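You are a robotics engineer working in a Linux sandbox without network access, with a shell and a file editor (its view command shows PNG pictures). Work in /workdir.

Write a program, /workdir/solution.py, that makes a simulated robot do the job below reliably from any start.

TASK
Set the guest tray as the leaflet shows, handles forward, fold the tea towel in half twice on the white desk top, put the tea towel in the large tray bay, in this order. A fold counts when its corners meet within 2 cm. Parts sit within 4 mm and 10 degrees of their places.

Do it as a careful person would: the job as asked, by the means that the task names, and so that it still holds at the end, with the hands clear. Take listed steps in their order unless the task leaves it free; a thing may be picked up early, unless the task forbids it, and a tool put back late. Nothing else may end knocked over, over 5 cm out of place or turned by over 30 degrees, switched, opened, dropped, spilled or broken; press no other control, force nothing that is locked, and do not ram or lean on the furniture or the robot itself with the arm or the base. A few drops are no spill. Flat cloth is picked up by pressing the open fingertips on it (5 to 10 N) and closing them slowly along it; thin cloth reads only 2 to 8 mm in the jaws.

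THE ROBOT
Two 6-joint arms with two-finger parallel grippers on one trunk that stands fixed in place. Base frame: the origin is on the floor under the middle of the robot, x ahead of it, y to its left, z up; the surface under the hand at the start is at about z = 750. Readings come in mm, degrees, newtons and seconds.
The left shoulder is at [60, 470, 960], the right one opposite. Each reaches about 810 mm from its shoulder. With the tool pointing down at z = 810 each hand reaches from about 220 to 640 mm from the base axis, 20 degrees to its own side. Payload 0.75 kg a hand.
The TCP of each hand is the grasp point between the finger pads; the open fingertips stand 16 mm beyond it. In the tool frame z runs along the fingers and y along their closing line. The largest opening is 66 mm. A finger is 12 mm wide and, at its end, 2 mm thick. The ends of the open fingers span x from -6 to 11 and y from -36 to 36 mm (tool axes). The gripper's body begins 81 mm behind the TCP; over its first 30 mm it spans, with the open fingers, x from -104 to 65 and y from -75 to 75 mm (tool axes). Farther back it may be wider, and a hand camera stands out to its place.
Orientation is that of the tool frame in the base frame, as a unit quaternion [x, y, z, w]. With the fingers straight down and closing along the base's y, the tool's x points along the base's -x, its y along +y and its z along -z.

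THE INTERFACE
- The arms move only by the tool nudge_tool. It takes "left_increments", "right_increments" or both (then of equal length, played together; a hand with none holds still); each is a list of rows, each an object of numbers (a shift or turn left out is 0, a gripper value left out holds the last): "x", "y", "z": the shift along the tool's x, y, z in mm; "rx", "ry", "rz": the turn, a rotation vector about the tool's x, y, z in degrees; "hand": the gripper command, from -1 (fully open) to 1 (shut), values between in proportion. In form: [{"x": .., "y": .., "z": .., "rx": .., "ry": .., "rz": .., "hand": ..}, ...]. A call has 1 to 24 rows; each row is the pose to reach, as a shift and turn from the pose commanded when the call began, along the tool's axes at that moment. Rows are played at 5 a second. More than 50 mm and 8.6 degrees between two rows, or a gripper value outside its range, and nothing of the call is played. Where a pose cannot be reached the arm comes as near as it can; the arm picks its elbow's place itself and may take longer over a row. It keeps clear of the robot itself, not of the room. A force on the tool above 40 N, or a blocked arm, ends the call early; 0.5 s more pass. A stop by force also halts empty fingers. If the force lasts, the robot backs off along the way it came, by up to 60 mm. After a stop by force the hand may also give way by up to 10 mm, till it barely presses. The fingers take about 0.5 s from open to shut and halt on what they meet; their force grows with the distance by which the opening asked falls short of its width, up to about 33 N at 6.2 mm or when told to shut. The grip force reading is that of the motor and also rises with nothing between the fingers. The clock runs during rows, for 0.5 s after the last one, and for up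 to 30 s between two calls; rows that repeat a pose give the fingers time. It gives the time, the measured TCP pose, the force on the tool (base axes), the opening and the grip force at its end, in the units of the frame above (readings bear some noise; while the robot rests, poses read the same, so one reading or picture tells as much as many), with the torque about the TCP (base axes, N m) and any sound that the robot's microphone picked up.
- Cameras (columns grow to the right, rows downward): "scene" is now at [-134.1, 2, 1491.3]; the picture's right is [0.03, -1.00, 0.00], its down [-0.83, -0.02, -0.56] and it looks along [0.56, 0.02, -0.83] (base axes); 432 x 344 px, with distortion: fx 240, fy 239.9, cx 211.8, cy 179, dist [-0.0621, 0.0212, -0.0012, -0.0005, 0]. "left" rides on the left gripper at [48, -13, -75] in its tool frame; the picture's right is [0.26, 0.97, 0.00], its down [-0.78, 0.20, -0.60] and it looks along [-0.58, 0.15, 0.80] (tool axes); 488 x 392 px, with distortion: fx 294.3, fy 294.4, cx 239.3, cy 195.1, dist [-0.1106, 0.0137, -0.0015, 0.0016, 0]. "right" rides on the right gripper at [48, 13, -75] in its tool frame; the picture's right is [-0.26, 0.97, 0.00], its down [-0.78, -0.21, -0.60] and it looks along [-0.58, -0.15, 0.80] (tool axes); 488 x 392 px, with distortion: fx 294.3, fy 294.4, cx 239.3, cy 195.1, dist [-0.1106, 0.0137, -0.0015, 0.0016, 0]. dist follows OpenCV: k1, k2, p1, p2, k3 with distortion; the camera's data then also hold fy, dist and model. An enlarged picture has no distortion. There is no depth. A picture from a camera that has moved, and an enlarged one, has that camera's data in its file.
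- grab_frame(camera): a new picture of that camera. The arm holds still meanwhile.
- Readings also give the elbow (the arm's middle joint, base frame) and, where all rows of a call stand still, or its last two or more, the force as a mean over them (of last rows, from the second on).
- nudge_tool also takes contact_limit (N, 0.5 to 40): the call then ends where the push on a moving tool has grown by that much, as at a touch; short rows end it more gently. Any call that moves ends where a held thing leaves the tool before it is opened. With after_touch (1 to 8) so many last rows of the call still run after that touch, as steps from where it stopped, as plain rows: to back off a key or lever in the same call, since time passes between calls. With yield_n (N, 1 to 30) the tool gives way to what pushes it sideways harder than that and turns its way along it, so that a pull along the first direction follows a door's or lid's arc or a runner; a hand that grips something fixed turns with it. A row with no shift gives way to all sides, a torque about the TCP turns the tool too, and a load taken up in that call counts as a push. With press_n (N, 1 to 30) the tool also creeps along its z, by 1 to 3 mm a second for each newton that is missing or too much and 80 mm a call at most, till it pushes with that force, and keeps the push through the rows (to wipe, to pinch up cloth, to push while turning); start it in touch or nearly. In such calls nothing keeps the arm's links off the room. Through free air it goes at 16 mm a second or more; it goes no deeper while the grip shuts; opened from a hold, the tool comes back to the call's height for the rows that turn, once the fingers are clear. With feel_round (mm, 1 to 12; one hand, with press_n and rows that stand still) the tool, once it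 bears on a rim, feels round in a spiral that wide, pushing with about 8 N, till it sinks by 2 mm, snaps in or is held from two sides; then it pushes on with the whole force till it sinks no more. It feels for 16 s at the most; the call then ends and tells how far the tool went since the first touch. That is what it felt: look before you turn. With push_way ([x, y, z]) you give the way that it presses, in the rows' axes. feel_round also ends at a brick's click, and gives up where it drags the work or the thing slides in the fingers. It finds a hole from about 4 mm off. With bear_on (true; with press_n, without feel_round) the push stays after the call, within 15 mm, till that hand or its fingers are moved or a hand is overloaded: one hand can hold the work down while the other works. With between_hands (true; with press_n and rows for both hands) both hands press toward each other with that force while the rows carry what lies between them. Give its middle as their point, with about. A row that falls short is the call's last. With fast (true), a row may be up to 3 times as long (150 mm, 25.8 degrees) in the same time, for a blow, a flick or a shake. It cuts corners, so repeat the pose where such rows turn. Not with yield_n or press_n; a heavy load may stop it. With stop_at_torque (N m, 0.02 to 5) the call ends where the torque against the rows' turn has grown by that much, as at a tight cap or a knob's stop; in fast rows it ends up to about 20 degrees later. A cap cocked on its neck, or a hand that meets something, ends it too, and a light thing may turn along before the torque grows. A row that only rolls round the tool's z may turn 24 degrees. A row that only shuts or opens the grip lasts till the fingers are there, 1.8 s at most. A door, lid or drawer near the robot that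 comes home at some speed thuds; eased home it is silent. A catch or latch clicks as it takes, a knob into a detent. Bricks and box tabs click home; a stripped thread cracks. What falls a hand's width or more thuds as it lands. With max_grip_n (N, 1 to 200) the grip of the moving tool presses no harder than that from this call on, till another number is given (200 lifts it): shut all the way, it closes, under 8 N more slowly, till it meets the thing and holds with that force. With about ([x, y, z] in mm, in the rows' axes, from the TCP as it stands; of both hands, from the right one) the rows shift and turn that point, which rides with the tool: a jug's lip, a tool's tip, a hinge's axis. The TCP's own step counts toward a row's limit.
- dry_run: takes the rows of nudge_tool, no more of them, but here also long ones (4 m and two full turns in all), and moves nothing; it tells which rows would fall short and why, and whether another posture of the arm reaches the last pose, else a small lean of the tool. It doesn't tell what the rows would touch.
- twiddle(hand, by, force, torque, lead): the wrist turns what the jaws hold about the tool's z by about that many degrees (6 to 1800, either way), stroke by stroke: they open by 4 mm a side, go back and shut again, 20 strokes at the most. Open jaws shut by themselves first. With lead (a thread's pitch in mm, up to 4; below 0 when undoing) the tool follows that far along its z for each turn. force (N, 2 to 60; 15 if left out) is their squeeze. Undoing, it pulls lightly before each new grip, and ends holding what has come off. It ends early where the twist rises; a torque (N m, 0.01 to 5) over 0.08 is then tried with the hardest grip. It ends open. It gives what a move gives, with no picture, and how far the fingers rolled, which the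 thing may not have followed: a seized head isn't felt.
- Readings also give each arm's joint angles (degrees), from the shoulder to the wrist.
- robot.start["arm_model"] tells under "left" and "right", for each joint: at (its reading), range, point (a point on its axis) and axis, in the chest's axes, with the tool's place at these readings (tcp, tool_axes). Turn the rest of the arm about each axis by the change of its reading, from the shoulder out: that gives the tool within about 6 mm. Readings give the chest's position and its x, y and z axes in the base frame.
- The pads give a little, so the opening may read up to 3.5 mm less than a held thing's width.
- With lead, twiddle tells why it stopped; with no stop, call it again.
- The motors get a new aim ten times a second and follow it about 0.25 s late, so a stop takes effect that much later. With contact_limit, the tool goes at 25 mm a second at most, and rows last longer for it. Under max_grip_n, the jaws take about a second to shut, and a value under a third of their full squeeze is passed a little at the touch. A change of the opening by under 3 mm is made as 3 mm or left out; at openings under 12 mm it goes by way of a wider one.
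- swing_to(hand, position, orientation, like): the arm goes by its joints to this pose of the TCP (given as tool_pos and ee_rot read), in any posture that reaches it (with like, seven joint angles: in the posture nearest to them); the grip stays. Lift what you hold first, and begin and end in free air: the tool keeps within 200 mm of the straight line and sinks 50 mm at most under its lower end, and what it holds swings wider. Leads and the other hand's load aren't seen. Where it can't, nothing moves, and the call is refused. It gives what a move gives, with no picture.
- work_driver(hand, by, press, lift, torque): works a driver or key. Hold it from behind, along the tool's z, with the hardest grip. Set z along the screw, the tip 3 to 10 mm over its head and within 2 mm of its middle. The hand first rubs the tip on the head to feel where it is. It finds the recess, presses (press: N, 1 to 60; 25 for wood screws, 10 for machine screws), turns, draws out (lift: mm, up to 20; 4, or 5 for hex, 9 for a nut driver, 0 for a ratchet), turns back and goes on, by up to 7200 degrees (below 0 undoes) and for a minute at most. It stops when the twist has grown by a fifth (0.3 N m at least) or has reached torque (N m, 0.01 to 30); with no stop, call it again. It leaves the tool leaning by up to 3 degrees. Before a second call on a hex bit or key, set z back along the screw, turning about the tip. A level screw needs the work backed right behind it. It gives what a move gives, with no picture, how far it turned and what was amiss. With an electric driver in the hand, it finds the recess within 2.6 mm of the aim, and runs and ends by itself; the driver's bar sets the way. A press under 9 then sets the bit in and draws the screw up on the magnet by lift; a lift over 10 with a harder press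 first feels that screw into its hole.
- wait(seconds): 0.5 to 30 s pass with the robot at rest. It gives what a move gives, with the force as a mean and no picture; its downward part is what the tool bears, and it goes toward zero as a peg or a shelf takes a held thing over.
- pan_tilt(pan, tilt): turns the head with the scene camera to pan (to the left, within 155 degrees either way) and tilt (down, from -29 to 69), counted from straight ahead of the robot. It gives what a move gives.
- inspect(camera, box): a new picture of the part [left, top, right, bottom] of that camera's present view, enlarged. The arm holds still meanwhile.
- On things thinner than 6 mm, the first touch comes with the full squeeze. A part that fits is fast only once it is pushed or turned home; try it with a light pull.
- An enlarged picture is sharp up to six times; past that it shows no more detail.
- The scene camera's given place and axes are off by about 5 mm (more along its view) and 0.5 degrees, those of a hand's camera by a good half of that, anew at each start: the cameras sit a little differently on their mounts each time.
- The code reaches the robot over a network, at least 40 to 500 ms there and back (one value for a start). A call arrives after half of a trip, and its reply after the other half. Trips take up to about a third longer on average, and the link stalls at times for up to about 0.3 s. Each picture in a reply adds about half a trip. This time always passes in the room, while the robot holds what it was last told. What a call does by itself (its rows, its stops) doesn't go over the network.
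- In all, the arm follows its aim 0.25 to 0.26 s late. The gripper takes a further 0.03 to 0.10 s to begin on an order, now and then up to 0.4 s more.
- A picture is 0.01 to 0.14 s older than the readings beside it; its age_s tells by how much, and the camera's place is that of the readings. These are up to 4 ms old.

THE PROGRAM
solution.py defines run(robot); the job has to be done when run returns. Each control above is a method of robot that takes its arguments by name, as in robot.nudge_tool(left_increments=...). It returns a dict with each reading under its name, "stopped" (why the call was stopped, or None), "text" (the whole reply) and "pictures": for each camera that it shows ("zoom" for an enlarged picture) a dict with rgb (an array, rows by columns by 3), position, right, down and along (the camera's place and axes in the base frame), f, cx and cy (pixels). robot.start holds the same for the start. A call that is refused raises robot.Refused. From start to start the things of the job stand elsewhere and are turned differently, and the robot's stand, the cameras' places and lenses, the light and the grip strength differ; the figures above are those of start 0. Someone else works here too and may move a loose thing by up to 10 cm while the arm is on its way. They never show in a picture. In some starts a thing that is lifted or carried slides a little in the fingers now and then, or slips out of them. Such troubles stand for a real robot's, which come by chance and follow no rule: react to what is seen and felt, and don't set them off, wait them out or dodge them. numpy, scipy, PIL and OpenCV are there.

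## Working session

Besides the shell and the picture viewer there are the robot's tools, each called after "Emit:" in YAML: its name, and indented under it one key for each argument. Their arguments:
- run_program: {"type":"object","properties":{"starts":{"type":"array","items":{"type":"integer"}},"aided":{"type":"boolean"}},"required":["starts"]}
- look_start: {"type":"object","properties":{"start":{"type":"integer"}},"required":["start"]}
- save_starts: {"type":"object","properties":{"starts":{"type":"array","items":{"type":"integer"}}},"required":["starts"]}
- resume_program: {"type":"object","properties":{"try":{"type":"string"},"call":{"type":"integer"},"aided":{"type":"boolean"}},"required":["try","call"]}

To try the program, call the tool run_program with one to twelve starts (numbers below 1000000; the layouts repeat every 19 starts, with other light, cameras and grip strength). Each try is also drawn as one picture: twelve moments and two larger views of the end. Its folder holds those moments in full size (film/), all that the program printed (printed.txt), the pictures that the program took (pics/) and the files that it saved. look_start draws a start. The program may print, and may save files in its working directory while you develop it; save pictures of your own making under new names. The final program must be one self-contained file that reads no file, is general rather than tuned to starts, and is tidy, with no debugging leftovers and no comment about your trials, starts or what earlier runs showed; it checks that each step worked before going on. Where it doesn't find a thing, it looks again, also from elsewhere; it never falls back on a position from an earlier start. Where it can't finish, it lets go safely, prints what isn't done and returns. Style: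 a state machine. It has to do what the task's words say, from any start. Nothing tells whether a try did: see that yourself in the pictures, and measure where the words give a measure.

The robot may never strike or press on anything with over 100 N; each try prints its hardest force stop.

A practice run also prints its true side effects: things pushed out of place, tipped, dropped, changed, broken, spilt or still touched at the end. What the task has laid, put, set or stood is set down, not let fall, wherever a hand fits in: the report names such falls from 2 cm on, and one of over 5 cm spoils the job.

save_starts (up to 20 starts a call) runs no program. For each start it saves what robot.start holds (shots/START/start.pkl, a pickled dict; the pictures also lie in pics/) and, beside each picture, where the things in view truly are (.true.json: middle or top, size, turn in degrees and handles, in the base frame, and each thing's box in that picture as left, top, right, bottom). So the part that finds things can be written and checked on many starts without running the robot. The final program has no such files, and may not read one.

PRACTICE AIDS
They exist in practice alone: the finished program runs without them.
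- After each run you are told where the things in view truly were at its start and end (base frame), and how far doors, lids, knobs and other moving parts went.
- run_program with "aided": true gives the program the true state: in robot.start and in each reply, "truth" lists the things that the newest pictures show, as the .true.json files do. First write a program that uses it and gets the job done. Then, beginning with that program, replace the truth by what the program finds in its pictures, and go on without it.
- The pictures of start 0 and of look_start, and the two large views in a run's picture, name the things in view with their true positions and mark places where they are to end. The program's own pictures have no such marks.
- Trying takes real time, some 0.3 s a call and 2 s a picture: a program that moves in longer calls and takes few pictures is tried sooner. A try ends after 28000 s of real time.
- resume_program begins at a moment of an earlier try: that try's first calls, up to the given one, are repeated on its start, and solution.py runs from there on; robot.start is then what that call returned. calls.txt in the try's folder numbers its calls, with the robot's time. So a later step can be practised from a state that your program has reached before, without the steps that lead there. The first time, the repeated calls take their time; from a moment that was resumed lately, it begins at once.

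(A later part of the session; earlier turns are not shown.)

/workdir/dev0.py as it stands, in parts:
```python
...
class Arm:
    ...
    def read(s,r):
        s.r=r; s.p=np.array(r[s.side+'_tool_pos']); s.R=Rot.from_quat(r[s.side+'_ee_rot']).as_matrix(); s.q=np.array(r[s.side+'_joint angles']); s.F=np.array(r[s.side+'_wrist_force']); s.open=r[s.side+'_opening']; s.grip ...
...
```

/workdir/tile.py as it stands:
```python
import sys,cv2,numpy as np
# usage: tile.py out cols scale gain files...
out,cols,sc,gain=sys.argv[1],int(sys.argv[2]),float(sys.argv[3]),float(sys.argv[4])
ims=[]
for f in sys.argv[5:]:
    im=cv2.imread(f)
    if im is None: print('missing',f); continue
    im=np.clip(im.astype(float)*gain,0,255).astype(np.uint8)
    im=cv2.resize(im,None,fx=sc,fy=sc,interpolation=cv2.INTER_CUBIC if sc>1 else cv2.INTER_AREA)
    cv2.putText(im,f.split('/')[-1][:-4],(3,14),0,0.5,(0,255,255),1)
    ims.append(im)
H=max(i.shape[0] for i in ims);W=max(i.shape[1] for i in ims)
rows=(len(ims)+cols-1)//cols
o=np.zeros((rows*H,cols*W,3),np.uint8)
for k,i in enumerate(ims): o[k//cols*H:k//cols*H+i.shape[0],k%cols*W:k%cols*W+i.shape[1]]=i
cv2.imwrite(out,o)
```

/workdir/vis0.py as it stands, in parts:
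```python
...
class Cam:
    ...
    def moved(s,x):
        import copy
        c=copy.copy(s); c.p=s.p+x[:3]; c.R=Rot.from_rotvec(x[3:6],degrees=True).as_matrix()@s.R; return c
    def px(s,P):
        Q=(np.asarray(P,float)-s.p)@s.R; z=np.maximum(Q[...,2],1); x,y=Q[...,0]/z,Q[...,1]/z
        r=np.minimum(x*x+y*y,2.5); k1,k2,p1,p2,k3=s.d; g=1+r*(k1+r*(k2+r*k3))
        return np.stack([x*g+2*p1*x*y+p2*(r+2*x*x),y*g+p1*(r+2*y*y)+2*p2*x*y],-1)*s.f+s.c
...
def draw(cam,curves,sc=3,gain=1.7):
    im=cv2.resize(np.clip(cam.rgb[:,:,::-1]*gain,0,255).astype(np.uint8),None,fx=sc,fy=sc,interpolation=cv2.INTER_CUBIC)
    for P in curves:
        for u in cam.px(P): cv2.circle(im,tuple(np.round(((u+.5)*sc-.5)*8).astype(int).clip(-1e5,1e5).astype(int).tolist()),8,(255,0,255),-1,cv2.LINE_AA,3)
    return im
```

View /workdir/v/a.png

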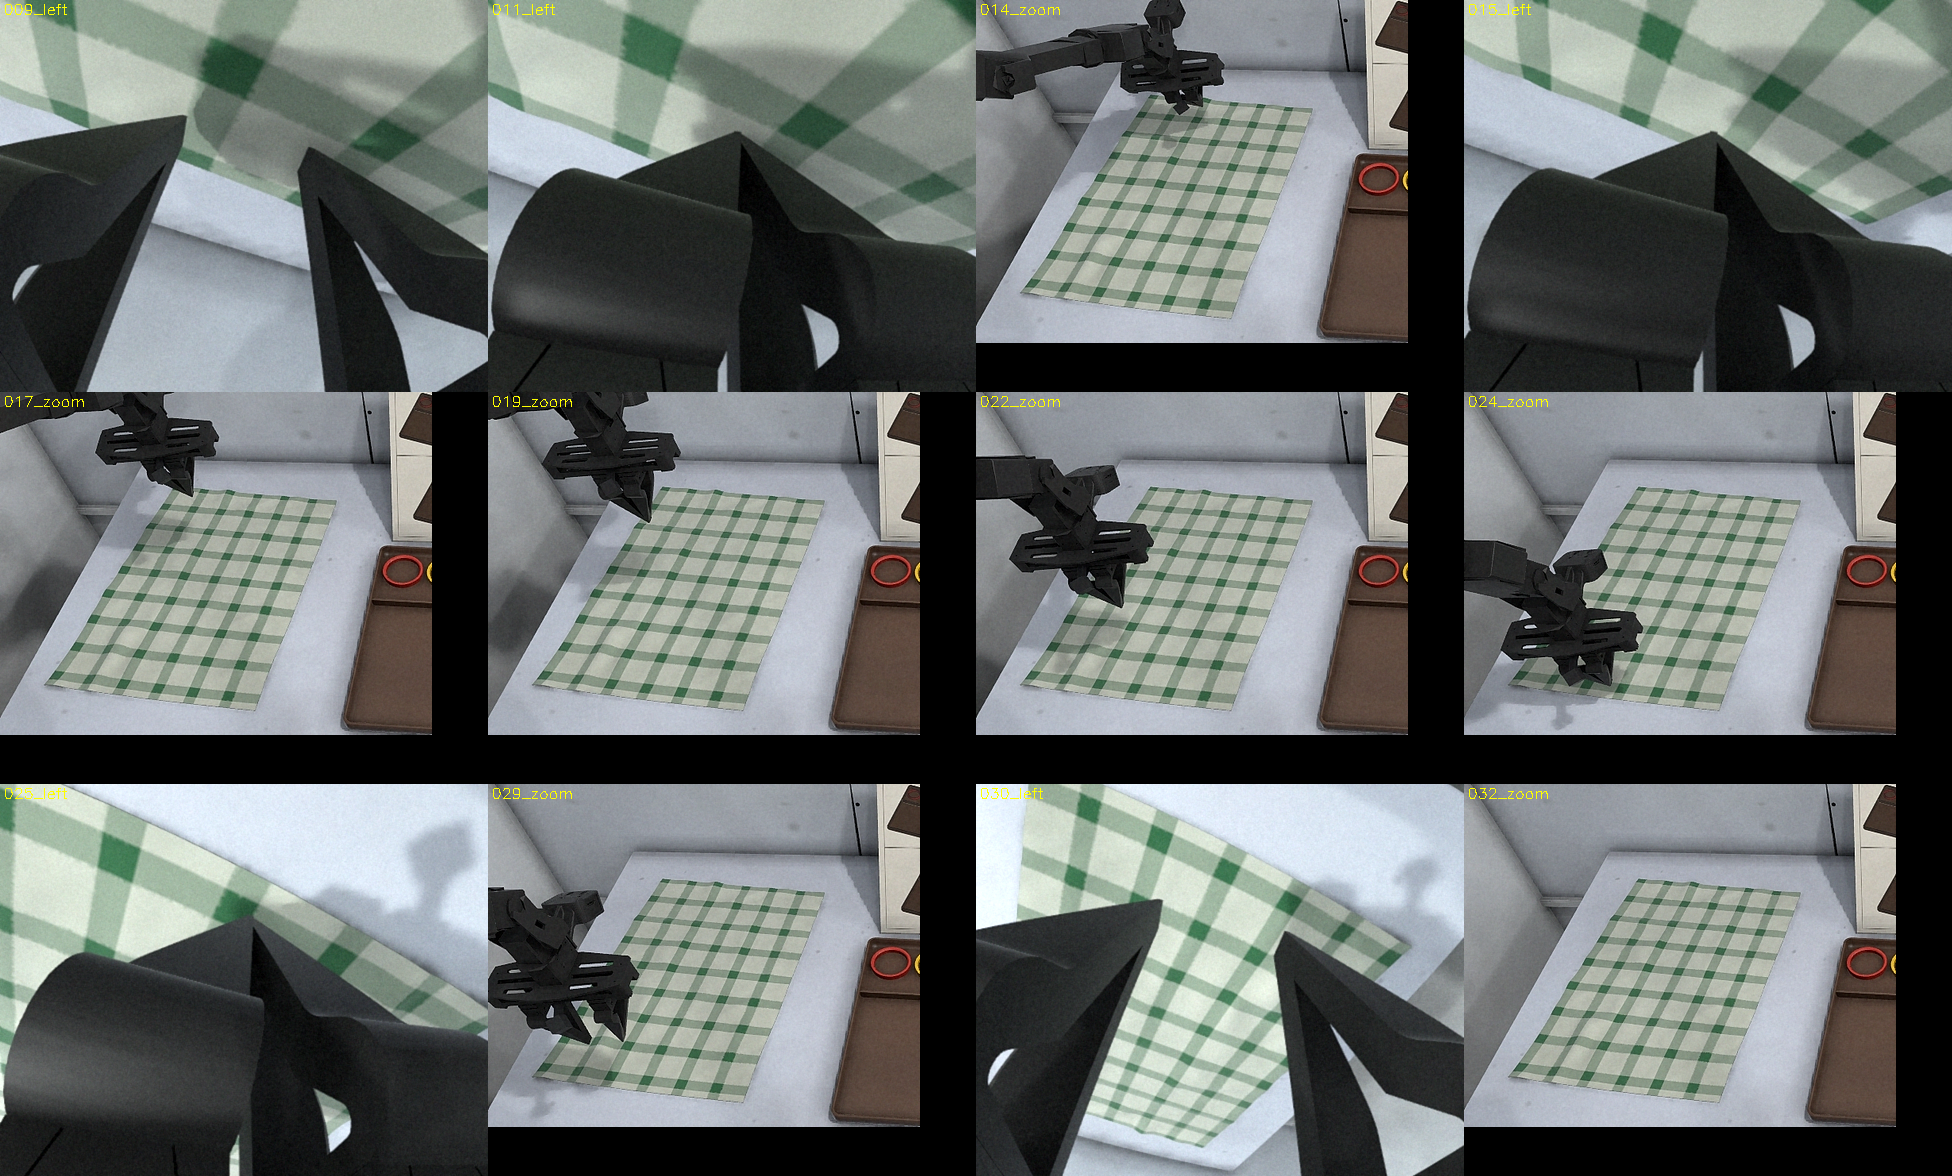

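```bash
cd /workdir; cat > vis1.py <<'E'
from vis0 import *
HUE={'red':(1,-.5,-.5),'yellow':(.5,.5,-1),'green':(-.6,1,-.4),'blue':(-.7,-.3,1),'grey':(1/3,1/3,1/3)}
G=dict(hRt=29.3,hRi=26.3,hRb=25.,hH=40.,cRt=28.3,cRb=21.5,cH=60.,cS1=25.,cS0=17.,rRo=31.5,rRi=26.,rH=9.,rC=2.5)
def edges(kind,colour,c,eye,G=G,n=60):
    """list of (radius,height,angles,weight-vector or mode,sign,up)"""
    a=(np.arange(n)+.5)*2*np.pi/n; e=np.stack([np.cos(a),np.sin(a),0*a],1); d=eye-c
    def facing(r,h,slope):
        v=d-r*e-[0,0,h]; v/=np.linalg.norm(v,axis=1)[:,None]
        return (v*e).sum(1)-slope*v[:,2]
    out=[]
    if kind=='holder':
        f=facing(G['hRt'],40,.1)
        out+=[('hRt','hH',f<-.02,colour,-1),('hRt','hH',f>.15,'grey',-1),('hRi','hH',f<9,'grey',1),('hRb',0,f>.1,colour,-1)]
    elif kind=='cup':
        f=facing(G['cRt'],60,.11)
        out+=[('cRt','cH',f<-.02,'any',1),('cRr','cH',f>.1,'ridge',1),('s1','cS1',f>.2,'green',1),('s0','cS0',f>.2,'green',-1)]
    else:
        f=facing(G['rRo'],9,0)
        out+=[('rRo','rH',f<-.03,colour,-1),('rRo',0,f>.05,colour,-1),('rRi',0,f<-.05,colour,1),('rRi','bore',(f>.05)&(f<.7),colour,1)]
    return [(r,h,a[m],w,s) for r,h,m,w,s in out if m.any()]
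def val(G,k):
    if k==0: return 0.
    if k=='bore': return G['rH']-G['rC']
    if k=='s1': return G['cRb']+(G['cRt']-G['cRb'])*G['cS1']/60
    if k=='s0': return G['cRb']+(G['cRt']-G['cRb'])*G['cS0']/60
    if k=='cRr': return G.get('cRr',G['cRt']-.4)
    return G[k]
def hidden(P,eye,things,me):
    h=np.zeros(len(P),bool)
    for t in things:
        if t is me or t['kind']=='ring': continue
        H,r0,r1=(40,25,30) if t['kind']=='holder' else (60,22,29)
        for u in np.linspace(0,1,7):
            z=t['c'][2]+H*u; s=(z-P[:,2])/(eye[2]-P[:,2]); X=P+s[:,None]*(eye-P)
            h|=(s>0)&(np.hypot(*(X[:,:2]-t['c'][:2]).T)<r0+(r1-r0)*u+1.5)
    return h
def samples(cam,things,G=G,n=60):
    S=[]
    for i,t in enumerate(things):
        for r,h,a,w,sg in edges(t['kind'],t['colour'],t['c'],cam.p,G,n):
            e=np.stack([np.cos(a),np.sin(a),0*a],1); P=t['c']+val(G,r)*e+[0,0,val(G,h)]
            uv=cam.px(P); T=cam.px(P+.1*np.cross([0,0,1],e))-uv; T/=np.linalg.norm(T,axis=1)[:,None]+1e-12
            N=np.stack([T[:,1],-T[:,0]],1); N*=np.sign(((cam.px(P+.1*e)-uv)*N).sum(1))[:,None]
            H,W=cam.rgb.shape[:2]
            ok=(uv[:,0]>4)&(uv[:,0]<W-5)&(uv[:,1]>4)&(uv[:,1]<H-5)&~hidden(P,cam.p,things,t)&((P-cam.p)@cam.R[:,2]>20)
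            if ok.any(): S.append(dict(i=i,r=r,h=h,e=e[ok],uv=uv[ok],N=N[ok],w=w,sg=sg))
    return S
def prep(cam,mask=None):
    im=cam.rgb.astype(np.float32); cam.im=cv2.GaussianBlur(im,(0,0),.7); cam.lum=cv2.GaussianBlur(im.mean(2),(0,0),4)+15
    cam.mask=np.ones(im.shape[:2],np.float32) if mask is None else mask.astype(np.float32)
def grab(im,uv):
    sh=uv.shape[:-1]; u=uv.reshape(-1,2).astype(np.float32); n=len(u); pad=(-n)%1024
    u=np.vstack([u,np.zeros((pad,2),np.float32)]).reshape(-1,1024,2)
    o=cv2.remap(im,u,None,cv2.INTER_LINEAR,borderMode=cv2.BORDER_CONSTANT)
    return o.reshape((-1,)+im.shape[2:])[:n].reshape(sh+im.shape[2:])
def resp(cam,uv,N,w,sg):
    a,b=grab(cam.im,uv+N),grab(cam.im,uv-N)
    if w=='ridge': r=(grab(cam.im,uv)-(grab(cam.im,uv+1.6*N)+grab(cam.im,uv-1.6*N))/2).mean(-1)*2
    elif w=='any': r=np.linalg.norm(a-b,axis=-1)/1.7
    else: r=sg*(a-b)@np.array(HUE[w],np.float32)
    return r/np.maximum(grab(cam.lum,uv),15)*(grab(cam.mask,uv)>.99)
def shift(cam,S,rad,step):
    g=np.arange(-rad,rad+.1,step); D=np.stack(np.meshgrid(g,g),-1).reshape(-1,2); sc=0
    for s in S:
        sc=sc+np.tanh(resp(cam,s['uv'][None]+D[:,None],s['N'][None],s['w'],s['sg'])/.25).sum(1)
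    k=np.argmax(sc); return D[k],sc[k]/sum(len(s['uv']) for s in S)
def measure(cam,S,rad):
    o=np.arange(-rad,rad+.01,.5); M=[]
    for s in S:
        r=resp(cam,s['uv'][:,None]+o[None,:,None]*s['N'][:,None],s['N'][:,None],s['w'],s['sg'])
        k=np.argmax(r*np.exp(-.5*(o/rad)**2),1); i=np.arange(len(k))
        for _ in range(2): k=np.clip(k,1,len(o)-2); k=k+(r[i,k+1]>r[i,k])-(r[i,k-1]>r[i,k])*1
        k=np.clip(k,1,len(o)-2); a,b,c=r[i,k-1],r[i,k],r[i,k+1]
        ok=(b>.04)&(b>=a)&(b>=c)&(r[:,0]!=0)&(r[:,-1]!=0); d=o[k]+.25*(a-c)/np.minimum(a-2*b+c,-1e-6)
        if ok.any(): M.append(dict(i=s['i'],r=s['r'],h=s['h'],e=s['e'][ok],uv=(s['uv']+d[:,None]*s['N'])[ok],N=s['N'][ok],wt=np.minimum(b[ok]/.15,1),w=s['w']))
    return M
def resid(cam,things,M,G=G):
    P=np.vstack([things[m['i']]['c']+val(G,m['r'])*m['e']+[0,0,val(G,m['h'])] for m in M])
    return ((cam.px(P)-np.vstack([m['uv'] for m in M]))*np.vstack([m['N'] for m in M])).sum(1)*np.concatenate([m['wt'] for m in M])
def track(cam,things,G=G,coarse=30):
    x=np.zeros(6)
    if coarse:
        best=None
        for roll in (-4,0,4):
            c=cam.moved(np.r_[0,0,0,cam.R[:,2]*roll]); D,sc=shift(c,samples(c,things,G,24),coarse,2)
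            if best is None or sc>best[0]: best=sc,D,roll
        sc,D,roll=best
        x[3:]=cam.R[:,2]*roll+np.degrees(cam.R[:,0]*D[1]-cam.R[:,1]*D[0])/cam.f[0]/1.15
    for rad in (8,6,4,3,2,2):
        c=cam.moved(x); M=measure(c,samples(c,things,G),rad)
        x=least_squares(lambda x:np.r_[resid(cam.moved(x),things,M,G),x[:3]/15,x[3:]/8],x,loss='cauchy',f_scale=rad/4).x
    r=resid(cam.moved(x),things,M,G)
    return x,M,np.median(abs(r)),len(r)
def truth_things(tr):
    T=[]
    for t in tr:
        if 'holder' in t['name']: T.append(dict(kind='holder',colour=t['name'].split()[0],c=np.array([*t['centre'][:2],t['foot_top_z'][0]]),yaw=t['yaw']))
        if 'white cup' in t['name']: T.append(dict(kind='cup',colour='white',c=np.array([*t['centre'][:2],t['foot_top_z'][0]])))
        if t['name']=='guest tray':
            R=Rot.from_euler('z',t['yaw']+90,degrees=True)
            for k,c in enumerate(['red','yellow','green','blue']): T.append(dict(kind='ring',colour=c,c=np.array([*t['centre'][:2],755])+R.apply([118,105-70*k,0])))
    return T
def fingermask(side):
    m=np.ones((392,488),np.uint8)
    for poly in ([(0,235),(142,150),(160,180),(128,392),(0,392)],[(320,105),(488,125),(488,392),(455,392),(323,142)]):
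        cv2.fillPoly(m,[np.array(poly)],0)
    return m if side=='right' else np.roll(cv2.erode(m[:,::-1],np.ones((13,13))),(-8,-4),(0,1))
E
cat > an3.py <<'E'
import pickle
from vis1 import *
np.set_printoptions(linewidth=200,suppress=True,precision=2)
LOG=pickle.load(open('runs/003_start0/log.pkl','rb'))
T=truth_things(LOG[0][2]['truth']); V=[]
for n,k,r in LOG[1:]:
    if n=='nudge_tool': last=r
    for name,pic in r.get('pictures',{}).items():
        cam=Cam(pic); prep(cam,fingermask(name) if name!='zoom' else None)
        x,M,med,cnt=track(cam,T); V.append(dict(cam=cam,x=x,name=name,read=last,M=M))
        print(len(V)-1,name,x,round(med,2),cnt)
        c=cam.moved(x); im=draw(c,[T[m['i']]['c']+val(G,m['r'])*m['e']+[0,0,val(G,m['h'])] for m in M],sc=2)
        cv2.imwrite(f'v/t{len(V)-1:02d}.png',im)
pickle.dump((T,V),open('v/V3.pkl','wb'))
E
time python3 an3.py; python3 tile.py v/a.png 2 1 1 v/t0[01347].png v/t23.png
```

```text
0 zoom [ 7.97  2.98  4.25 -0.66  0.7  -0.16] 0.52 422
1 zoom [24.34 40.74 16.94 -2.04  2.26 -0.68] 0.49 590
2 right [ 1.7  25.87  8.86 -3.83  3.58 -2.79] 0.31 244
3 right [ 5.16 14.06  5.13 -2.23  3.48  0.58] 0.27 210
4 right [ 4.56 11.89  3.52 -2.2   3.    0.57] 0.3 324
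5 right [-0.67 -3.08 -1.35 -0.64  1.34  0.31] 0.36 433
6 right [ 3.   -5.13  0.4  -0.34  2.8   0.28] 0.43 484
7 right [ 5.15  7.58  0.34 -1.13  3.22  0.61] 0.24 397
8 right [8.76 7.25 3.6  0.02 4.44 0.3 ] 0.28 144
9 right [ 6.03 15.11 -1.31 -2.95  3.2   0.67] 0.33 249
10 right [ 2.3   7.31  1.47 -0.08  2.4   0.65] 0.25 182
11 right [ 5.68  4.36 -0.59 -1.79  2.38  2.32] 0.16 113
12 right [12.29  3.49 13.99  0.36  5.45  0.78] 0.48 337
13 right [ 7.75 -5.24  8.42  0.05  4.58 -0.38] 0.45 275
14 right [ 0.79  6.59 -1.34  0.63  2.   -1.94] 0.4 286
15 right [ -4.42 -11.48  -4.75  -2.03  -0.36   3.89] 0.46 223
16 right [ 6.75 -6.81  6.74 -1.74  3.17  0.5 ] 0.48 331
17 right [ 8.63 -7.8   3.99 -1.85  3.17  0.57] 0.55 251
18 right [12.04 -5.88  5.   -1.84  4.06  0.27] 0.61 353
19 right [ 2.51  9.75  2.29 -0.92  2.55  0.59] 0.23 196
20 left [17.93 -0.02  7.52  2.74  1.39 -2.18] 0.4 176
21 left [14.4   5.21  7.12  1.28  1.61 -3.01] 0.45 165
22 left [12.9   4.25  8.23  1.03  2.27 -3.06] 0.46 162
23 left [12.39 -3.36  4.24  2.62  1.52 -2.36] 0.65 310
24 left [10.86 -3.41  3.59  2.44  1.44 -2.72] 0.7 295
25 left [ 4.53 -3.39 -0.15  2.33 -1.39 -3.28] 0.53 234
26 left [ 8.89 -4.14  2.16  2.84  0.75 -2.49] 0.65 267
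27 left [16.49  2.13  4.16  2.54  2.42 -2.41] 0.52 162
28 left [-4.9  -7.83  1.    3.53 -3.   -1.8 ] 0.59 529
29 left [14.51  3.95  7.67  1.51  1.78 -2.89] 0.43 158
real	0m18.285s
user	0m17.473s
sys	0m0.726s
```

View /workdir/v/a.png

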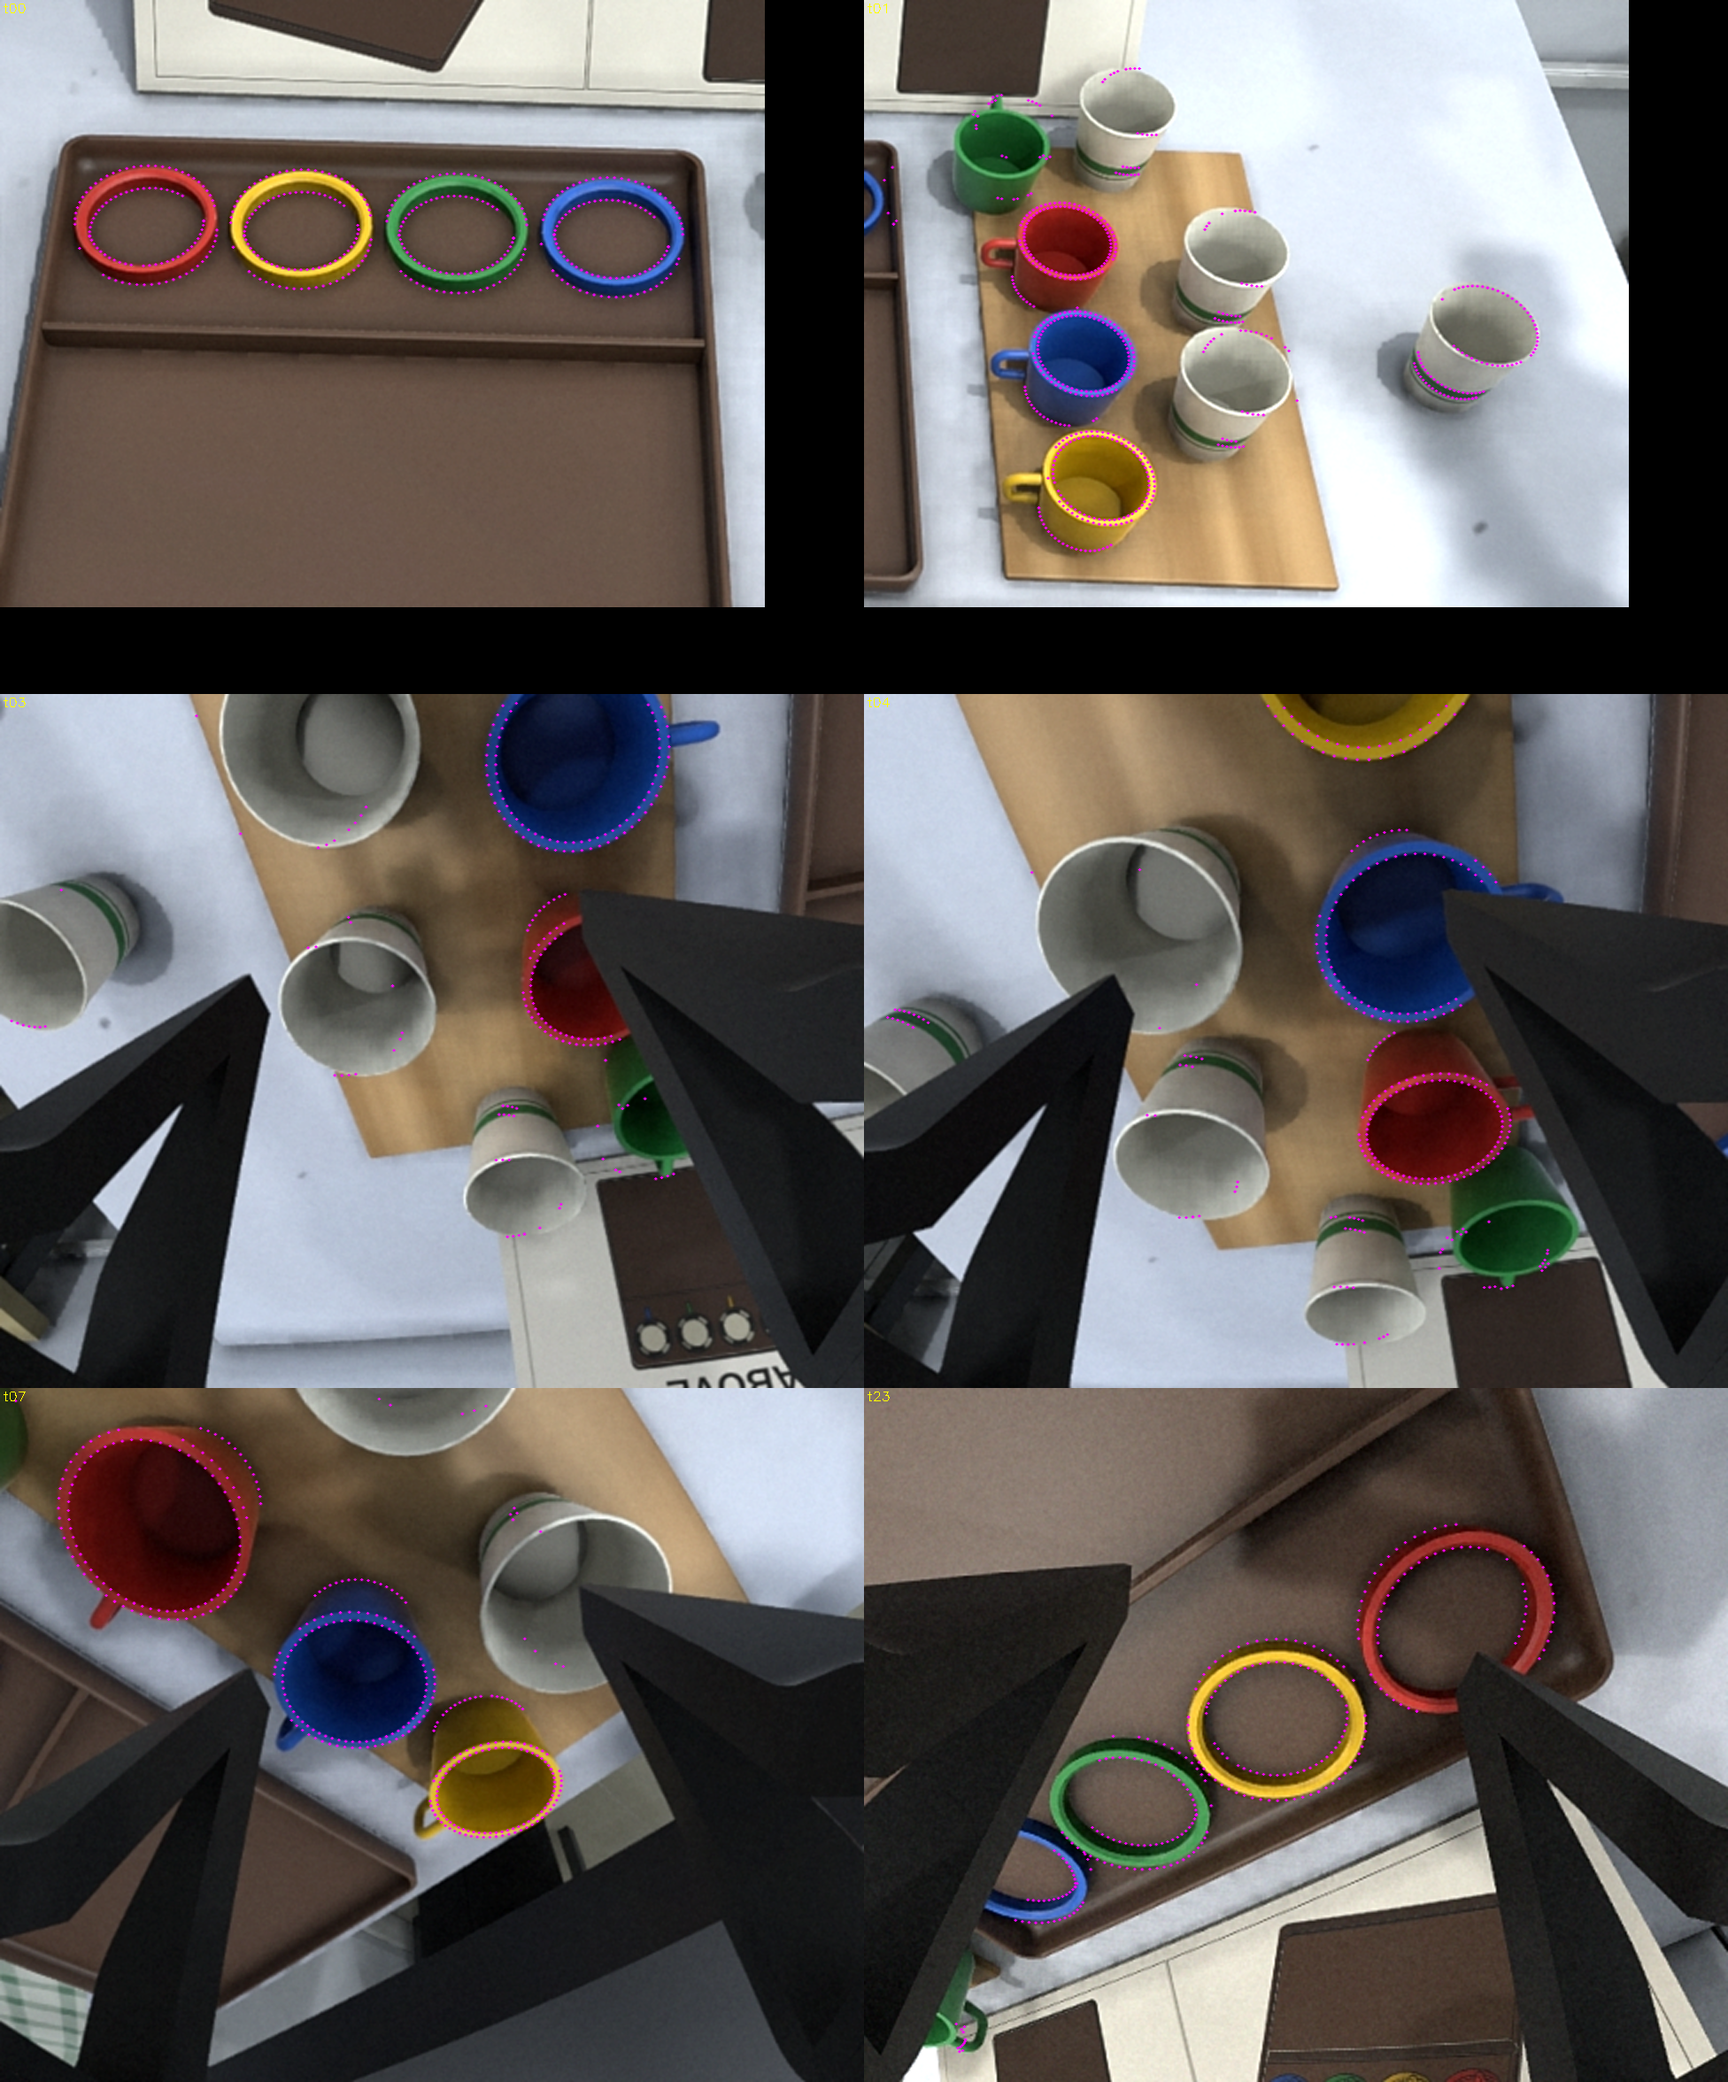

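```bash
cd /workdir; python3 - <<'E'
s=open('vis1.py').read()
s=s.replace("c=np.array([*t['centre'][:2],t['foot_top_z'][0]]),yaw=t['yaw']))","c=np.array([*t['centre'][:2],t['foot_top_z'][0]])-10.5*np.array([np.sin(np.radians(t['yaw'])),-np.cos(np.radians(t['yaw'])),0]),yaw=t['yaw']-90))")
s=s.replace("rRo=31.5,rRi=26.,rH=9.","rRo=31.,rRi=26.5,rH=7.").replace("cS1=25.,cS0=17.","cS1=25.,cS0=17.,cRr=28.")
open('vis1.py','w').write(s)
E
cat > an3.py <<'E'
import pickle
from vis1 import *
from scipy.sparse import lil_matrix
np.set_printoptions(linewidth=200,suppress=True,precision=2)
LOG=pickle.load(open('runs/003_start0/log.pkl','rb'))
T=truth_things(LOG[0][2]['truth']); V=[]
for n,k,r in LOG[1:]:
    if n=='nudge_tool': last=r
    for name,pic in r.get('pictures',{}).items():
        cam=Cam(pic); prep(cam,fingermask(name) if name!='zoom' else None)
        x,M,med,cnt=track(cam,T); V.append(dict(cam=cam,x=x,name=name,read=last,M=M))
keys=[k for k in G if k not in('hH','cH')]; G0=dict(G); c0=np.array([t['c'] for t in T])
for rad in (3,2,2):
    for v in V:
        c=v['cam'].moved(v['x']); v['M']=measure(c,samples(c,T,G),rad)
    nv=len(V); nt=len(T)
    def unpack(p):
        for i,v in enumerate(V): v['x']=p[6*i:6*i+6] if i!=1 else p[:6]
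        for i,t in enumerate(T): t['c']=c0[i]+[*p[6*nv+2*i:6*nv+2*i+2],0]
        G.update(zip(keys,p[6*nv+2*nt:]))
    def f(p):
        unpack(p)
        w=np.array([[.1 if t['kind']=='ring' else 1.5]*2 for t in T]).ravel()
        return np.concatenate([resid(v['cam'].moved(v['x']),T,v['M'],G)/.3 for v in V]+[p[:6*nv]/20,p[6*nv:6*nv+2*nt]*w,(p[6*nv+2*nt:]-[G0[k] for k in keys])/2])
    p=np.concatenate([v['x'] for v in V]+[(t['c']-c)[:2] for t,c in zip(T,c0)]+[[G[k] for k in keys]])
    for it in range(5):
        r=f(p); J=np.stack([(f(p+1e-3*e)-r)/1e-3 for e in np.eye(len(p))],1); w=1/(1+(r/2)**2); w[-len(p):]=1
        p=p-np.linalg.solve(J.T@(J*w[:,None]),J.T@(w*r))
    unpack(p); print({k:round(float(v),2) for k,v in G.items()})
for t,c in zip(T,c0): print(t['kind'],t['colour'],t['c'],t['c']-c)
for i,v in enumerate(V):
    c=v['cam'].moved(v['x']); r=resid(c,T,v['M'],G); s=v['name']
    if s!='zoom':
        p=np.array(v['read'][s+'_tool_pos']); d=c.p+c.R@v['cam'].R.T@(p-v['cam'].p)-p
        print(i,s,'tcp err',d,'rot',v['x'][3:],'res',round(np.median(abs(r)),2),len(r),np.array(v['read'][s+'_joint angles'])[[0,1,3,4,5,6]])
    else: print(v['x'])
    cv2.imwrite(f'v/t{i:02d}.png',draw(c,[T[m['i']]['c']+val(G,m['r'])*m['e']+[0,0,val(G,m['h'])] for m in v['M']],sc=2))
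pickle.dump((T,V,G),open('v/V3.pkl','wb'))
E
time python3 an3.py;  python3 tile.py v/a.png 2 .8 1 v/t0[147].png v/t23.png
```

```text
{'hRt': 29.67, 'hRi': 26.39, 'hRb': 23.99, 'hH': 40.0, 'cRt': 28.88, 'cRb': 21.45, 'cH': 60.0, 'cS1': 26.54, 'cS0': 19.17, 'cRr': 29.01, 'rRo': 31.04, 'rRi': 26.63, 'rH': 8.45, 'rC': 1.76}
{'hRt': 29.69, 'hRi': 26.4, 'hRb': 24.0, 'hH': 40.0, 'cRt': 28.99, 'cRb': 21.38, 'cH': 60.0, 'cS1': 26.59, 'cS0': 19.17, 'cRr': 28.98, 'rRo': 31.08, 'rRi': 26.6, 'rH': 8.38, 'rC': 1.78}
{'hRt': 29.69, 'hRi': 26.4, 'hRb': 24.01, 'hH': 40.0, 'cRt': 29.0, 'cRb': 21.36, 'cH': 60.0, 'cS1': 26.6, 'cS0': 19.18, 'cRr': 28.96, 'rRo': 31.08, 'rRi': 26.59, 'rH': 8.38, 'rC': 1.79}
ring red [515.79 138.36 755.  ] [-3.21  1.36  0.  ]
ring yellow [516.18  68.92 755.  ] [-2.82  1.92  0.  ]
ring green [516.57  -0.47 755.  ] [-2.43  2.53  0.  ]
ring blue [516.96 -69.91 755.  ] [-2.04  3.09  0.  ]
holder red [ 458.24 -205.57  756.  ] [ 0.24 -0.07  0.  ]
cup white [ 352.98 -281.45  756.  ] [-0.02  0.55  0.  ]
holder yellow [ 293.41 -205.43  756.  ] [-0.59  0.07  0.  ]
cup white [ 441.17 -296.68  756.  ] [0.17 0.32 0.  ]
holder green [ 536.72 -172.4   756.  ] [0.22 0.24 0.  ]
cup white [ 394.66 -430.28  750.  ] [-0.34 -1.28  0.  ]
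holder blue [ 375.8  -205.51  756.  ] [-0.2  -0.01  0.  ]
cup white [ 555.44 -248.81  756.  ] [0.44 0.19 0.  ]
[ 2.9  -0.65 -9.02 -0.55  0.08  0.26]
[ 2.9  -0.65 -9.02 -0.55  0.08  0.26]
2 right tcp err [-0.78 -1.06  3.12] rot [-0.74  3.2   0.69] res 0.18 413 [ 30.4   5.9 103.9   0.1  71.6  29.7]
3 right tcp err [-0.15 -2.    2.66] rot [-0.79  3.13  0.67] res 0.14 473 [ 32.5  15.  101.1   0.1  65.3  32. ]
4 right tcp err [ 0.24 -2.5   1.92] rot [-1.21  2.96  0.58] res 0.14 634 [ 39.2  14.6 109.3   0.1  57.8  38.5]
5 right tcp err [-0.75 -3.3   2.25] rot [-0.61  3.13  0.66] res 0.18 783 [ 33.2  17.  102.4   0.   62.  -11.8]
6 right tcp err [-0.85 -4.76  2.05] rot [-0.56  3.18  0.66] res 0.18 721 [ 33.   17.1 102.3  -0.2  61.8 -57. ]
7 right tcp err [ 1.11 -6.32  1.91] rot [-0.42  3.36  0.68] res 0.12 480 [  33.    17.1  102.2   -0.2   61.5 -116.7]
8 right tcp err [ 1.18 -1.63  2.01] rot [-1.11  3.03  0.57] res 0.14 339 [ 33.   17.1 102.1  -0.1  61.9  77.2]
9 right tcp err [ 2.85 -2.42  1.66] rot [-1.08  3.38  0.61] res 0.14 409 [ 33.   17.2 102.1  -0.1  61.8 122. ]
10 right tcp err [-0.22 -1.83  1.97] rot [-0.92  3.05  0.6 ] res 0.13 457 [ 33.   17.2 102.1   0.   61.9  32.8]
11 right tcp err [ 1.49 -5.03 -1.73] rot [-1.88  2.71 -0.33] res 0.15 243 [ 34.1  16.8 106.4 -16.1  43.   44.1]
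12 right tcp err [0.06 1.91 3.84] rot [0.8  2.41 1.72] res 0.16 589 [ 21.   15.5 108.   29.4  51.7   2.9]
13 right tcp err [ 0.47 -2.96  3.18] rot [-1.49  3.29 -0.47] res 0.17 360 [ 40.1  29.7  85.6 -18.6  82.6  44.5]
14 right tcp err [ 0.42 -2.73  2.03] rot [-1.44  2.89  0.54] res 0.2 604 [ 43.3   1.1 124.4  -0.4  55.9  43.5]
15 right tcp err [ 1.95 -4.15  2.74] rot [-1.39  2.91  1.06] res 0.13 456 [48.6 43.  54.8  0.  83.6 48.3]
16 right tcp err [ 1.08 -5.17 -0.29] rot [-1.57  2.56  0.73] res 0.14 372 [46.8 40.8 69.5 -0.4 58.2  1.7]
17 right tcp err [ 2.56 -5.33 -3.2 ] rot [-1.88  2.25  0.56] res 0.13 269 [47.  41.9 70.3 -1.2 40.8  2.4]
18 right tcp err [ 3.6  -4.36 -2.86] rot [-1.98  2.18  0.52] res 0.12 376 [47.2 42.  70.5 -1.2 40.2 47. ]
19 right tcp err [-0.12 -2.    2.3 ] rot [-0.85  3.13  0.64] res 0.14 472 [ 33.1  16.4 100.    0.   65.   32.7]
20 left tcp err [ 7.04  2.96 -0.38] rot [ 2.79 -1.   -1.48] res 0.15 195 [45.8 34.8 59.8 -0.2 86.9 45.4]
21 left tcp err [ 6.08  2.71 -1.42] rot [ 2.66 -1.08 -1.9 ] res 0.16 175 [43.9 42.3 59.5 -0.1 79.6 43.8]
22 left tcp err [ 5.91  2.26 -1.53] rot [ 2.79 -0.88 -1.98] res 0.14 182 [42.5 48.  56.9 -0.1 76.7 42.4]
23 left tcp err [ 3.82 -0.31 -2.01] rot [ 2.66 -0.92 -1.88] res 0.15 318 [42.4 48.2 56.6  0.2 76.5 -2.8]
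24 left tcp err [ 2.79 -2.08 -2.57] rot [ 2.61 -1.01 -2.24] res 0.14 323 [43.2 43.5 69.2  0.5 53.1 -2.1]
25 left tcp err [ 1.6  -4.4  -2.03] rot [ 2.64 -1.23 -2.17] res 0.16 285 [47.4 43.4 70.6 -1.3 39.9  2.9]
26 left tcp err [ 3.89 -1.81 -1.83] rot [ 2.69 -1.13 -2.26] res 0.13 315 [47.4 43.4 71.  -1.6 38.8 47.7]
27 left tcp err [ 6.19  5.63 -1.15] rot [ 2.89 -0.94 -1.91] res 0.16 173 [43.7 42.8 60.   0.2 79.  87.6]
28 left tcp err [ 0.65 -0.15 -1.58] rot [ 2.63 -0.84 -1.72] res 0.25 834 [ 43.7  42.8  59.4   0.   79.8 -46.2]
29 left tcp err [ 6.01  2.74 -1.35] rot [ 2.67 -1.02 -1.97] res 0.13 174 [43.7 42.8 59.4  0.2 79.5 42.6]
real	0m42.980s
user	0m44.062s
sys	0m0.257s
```

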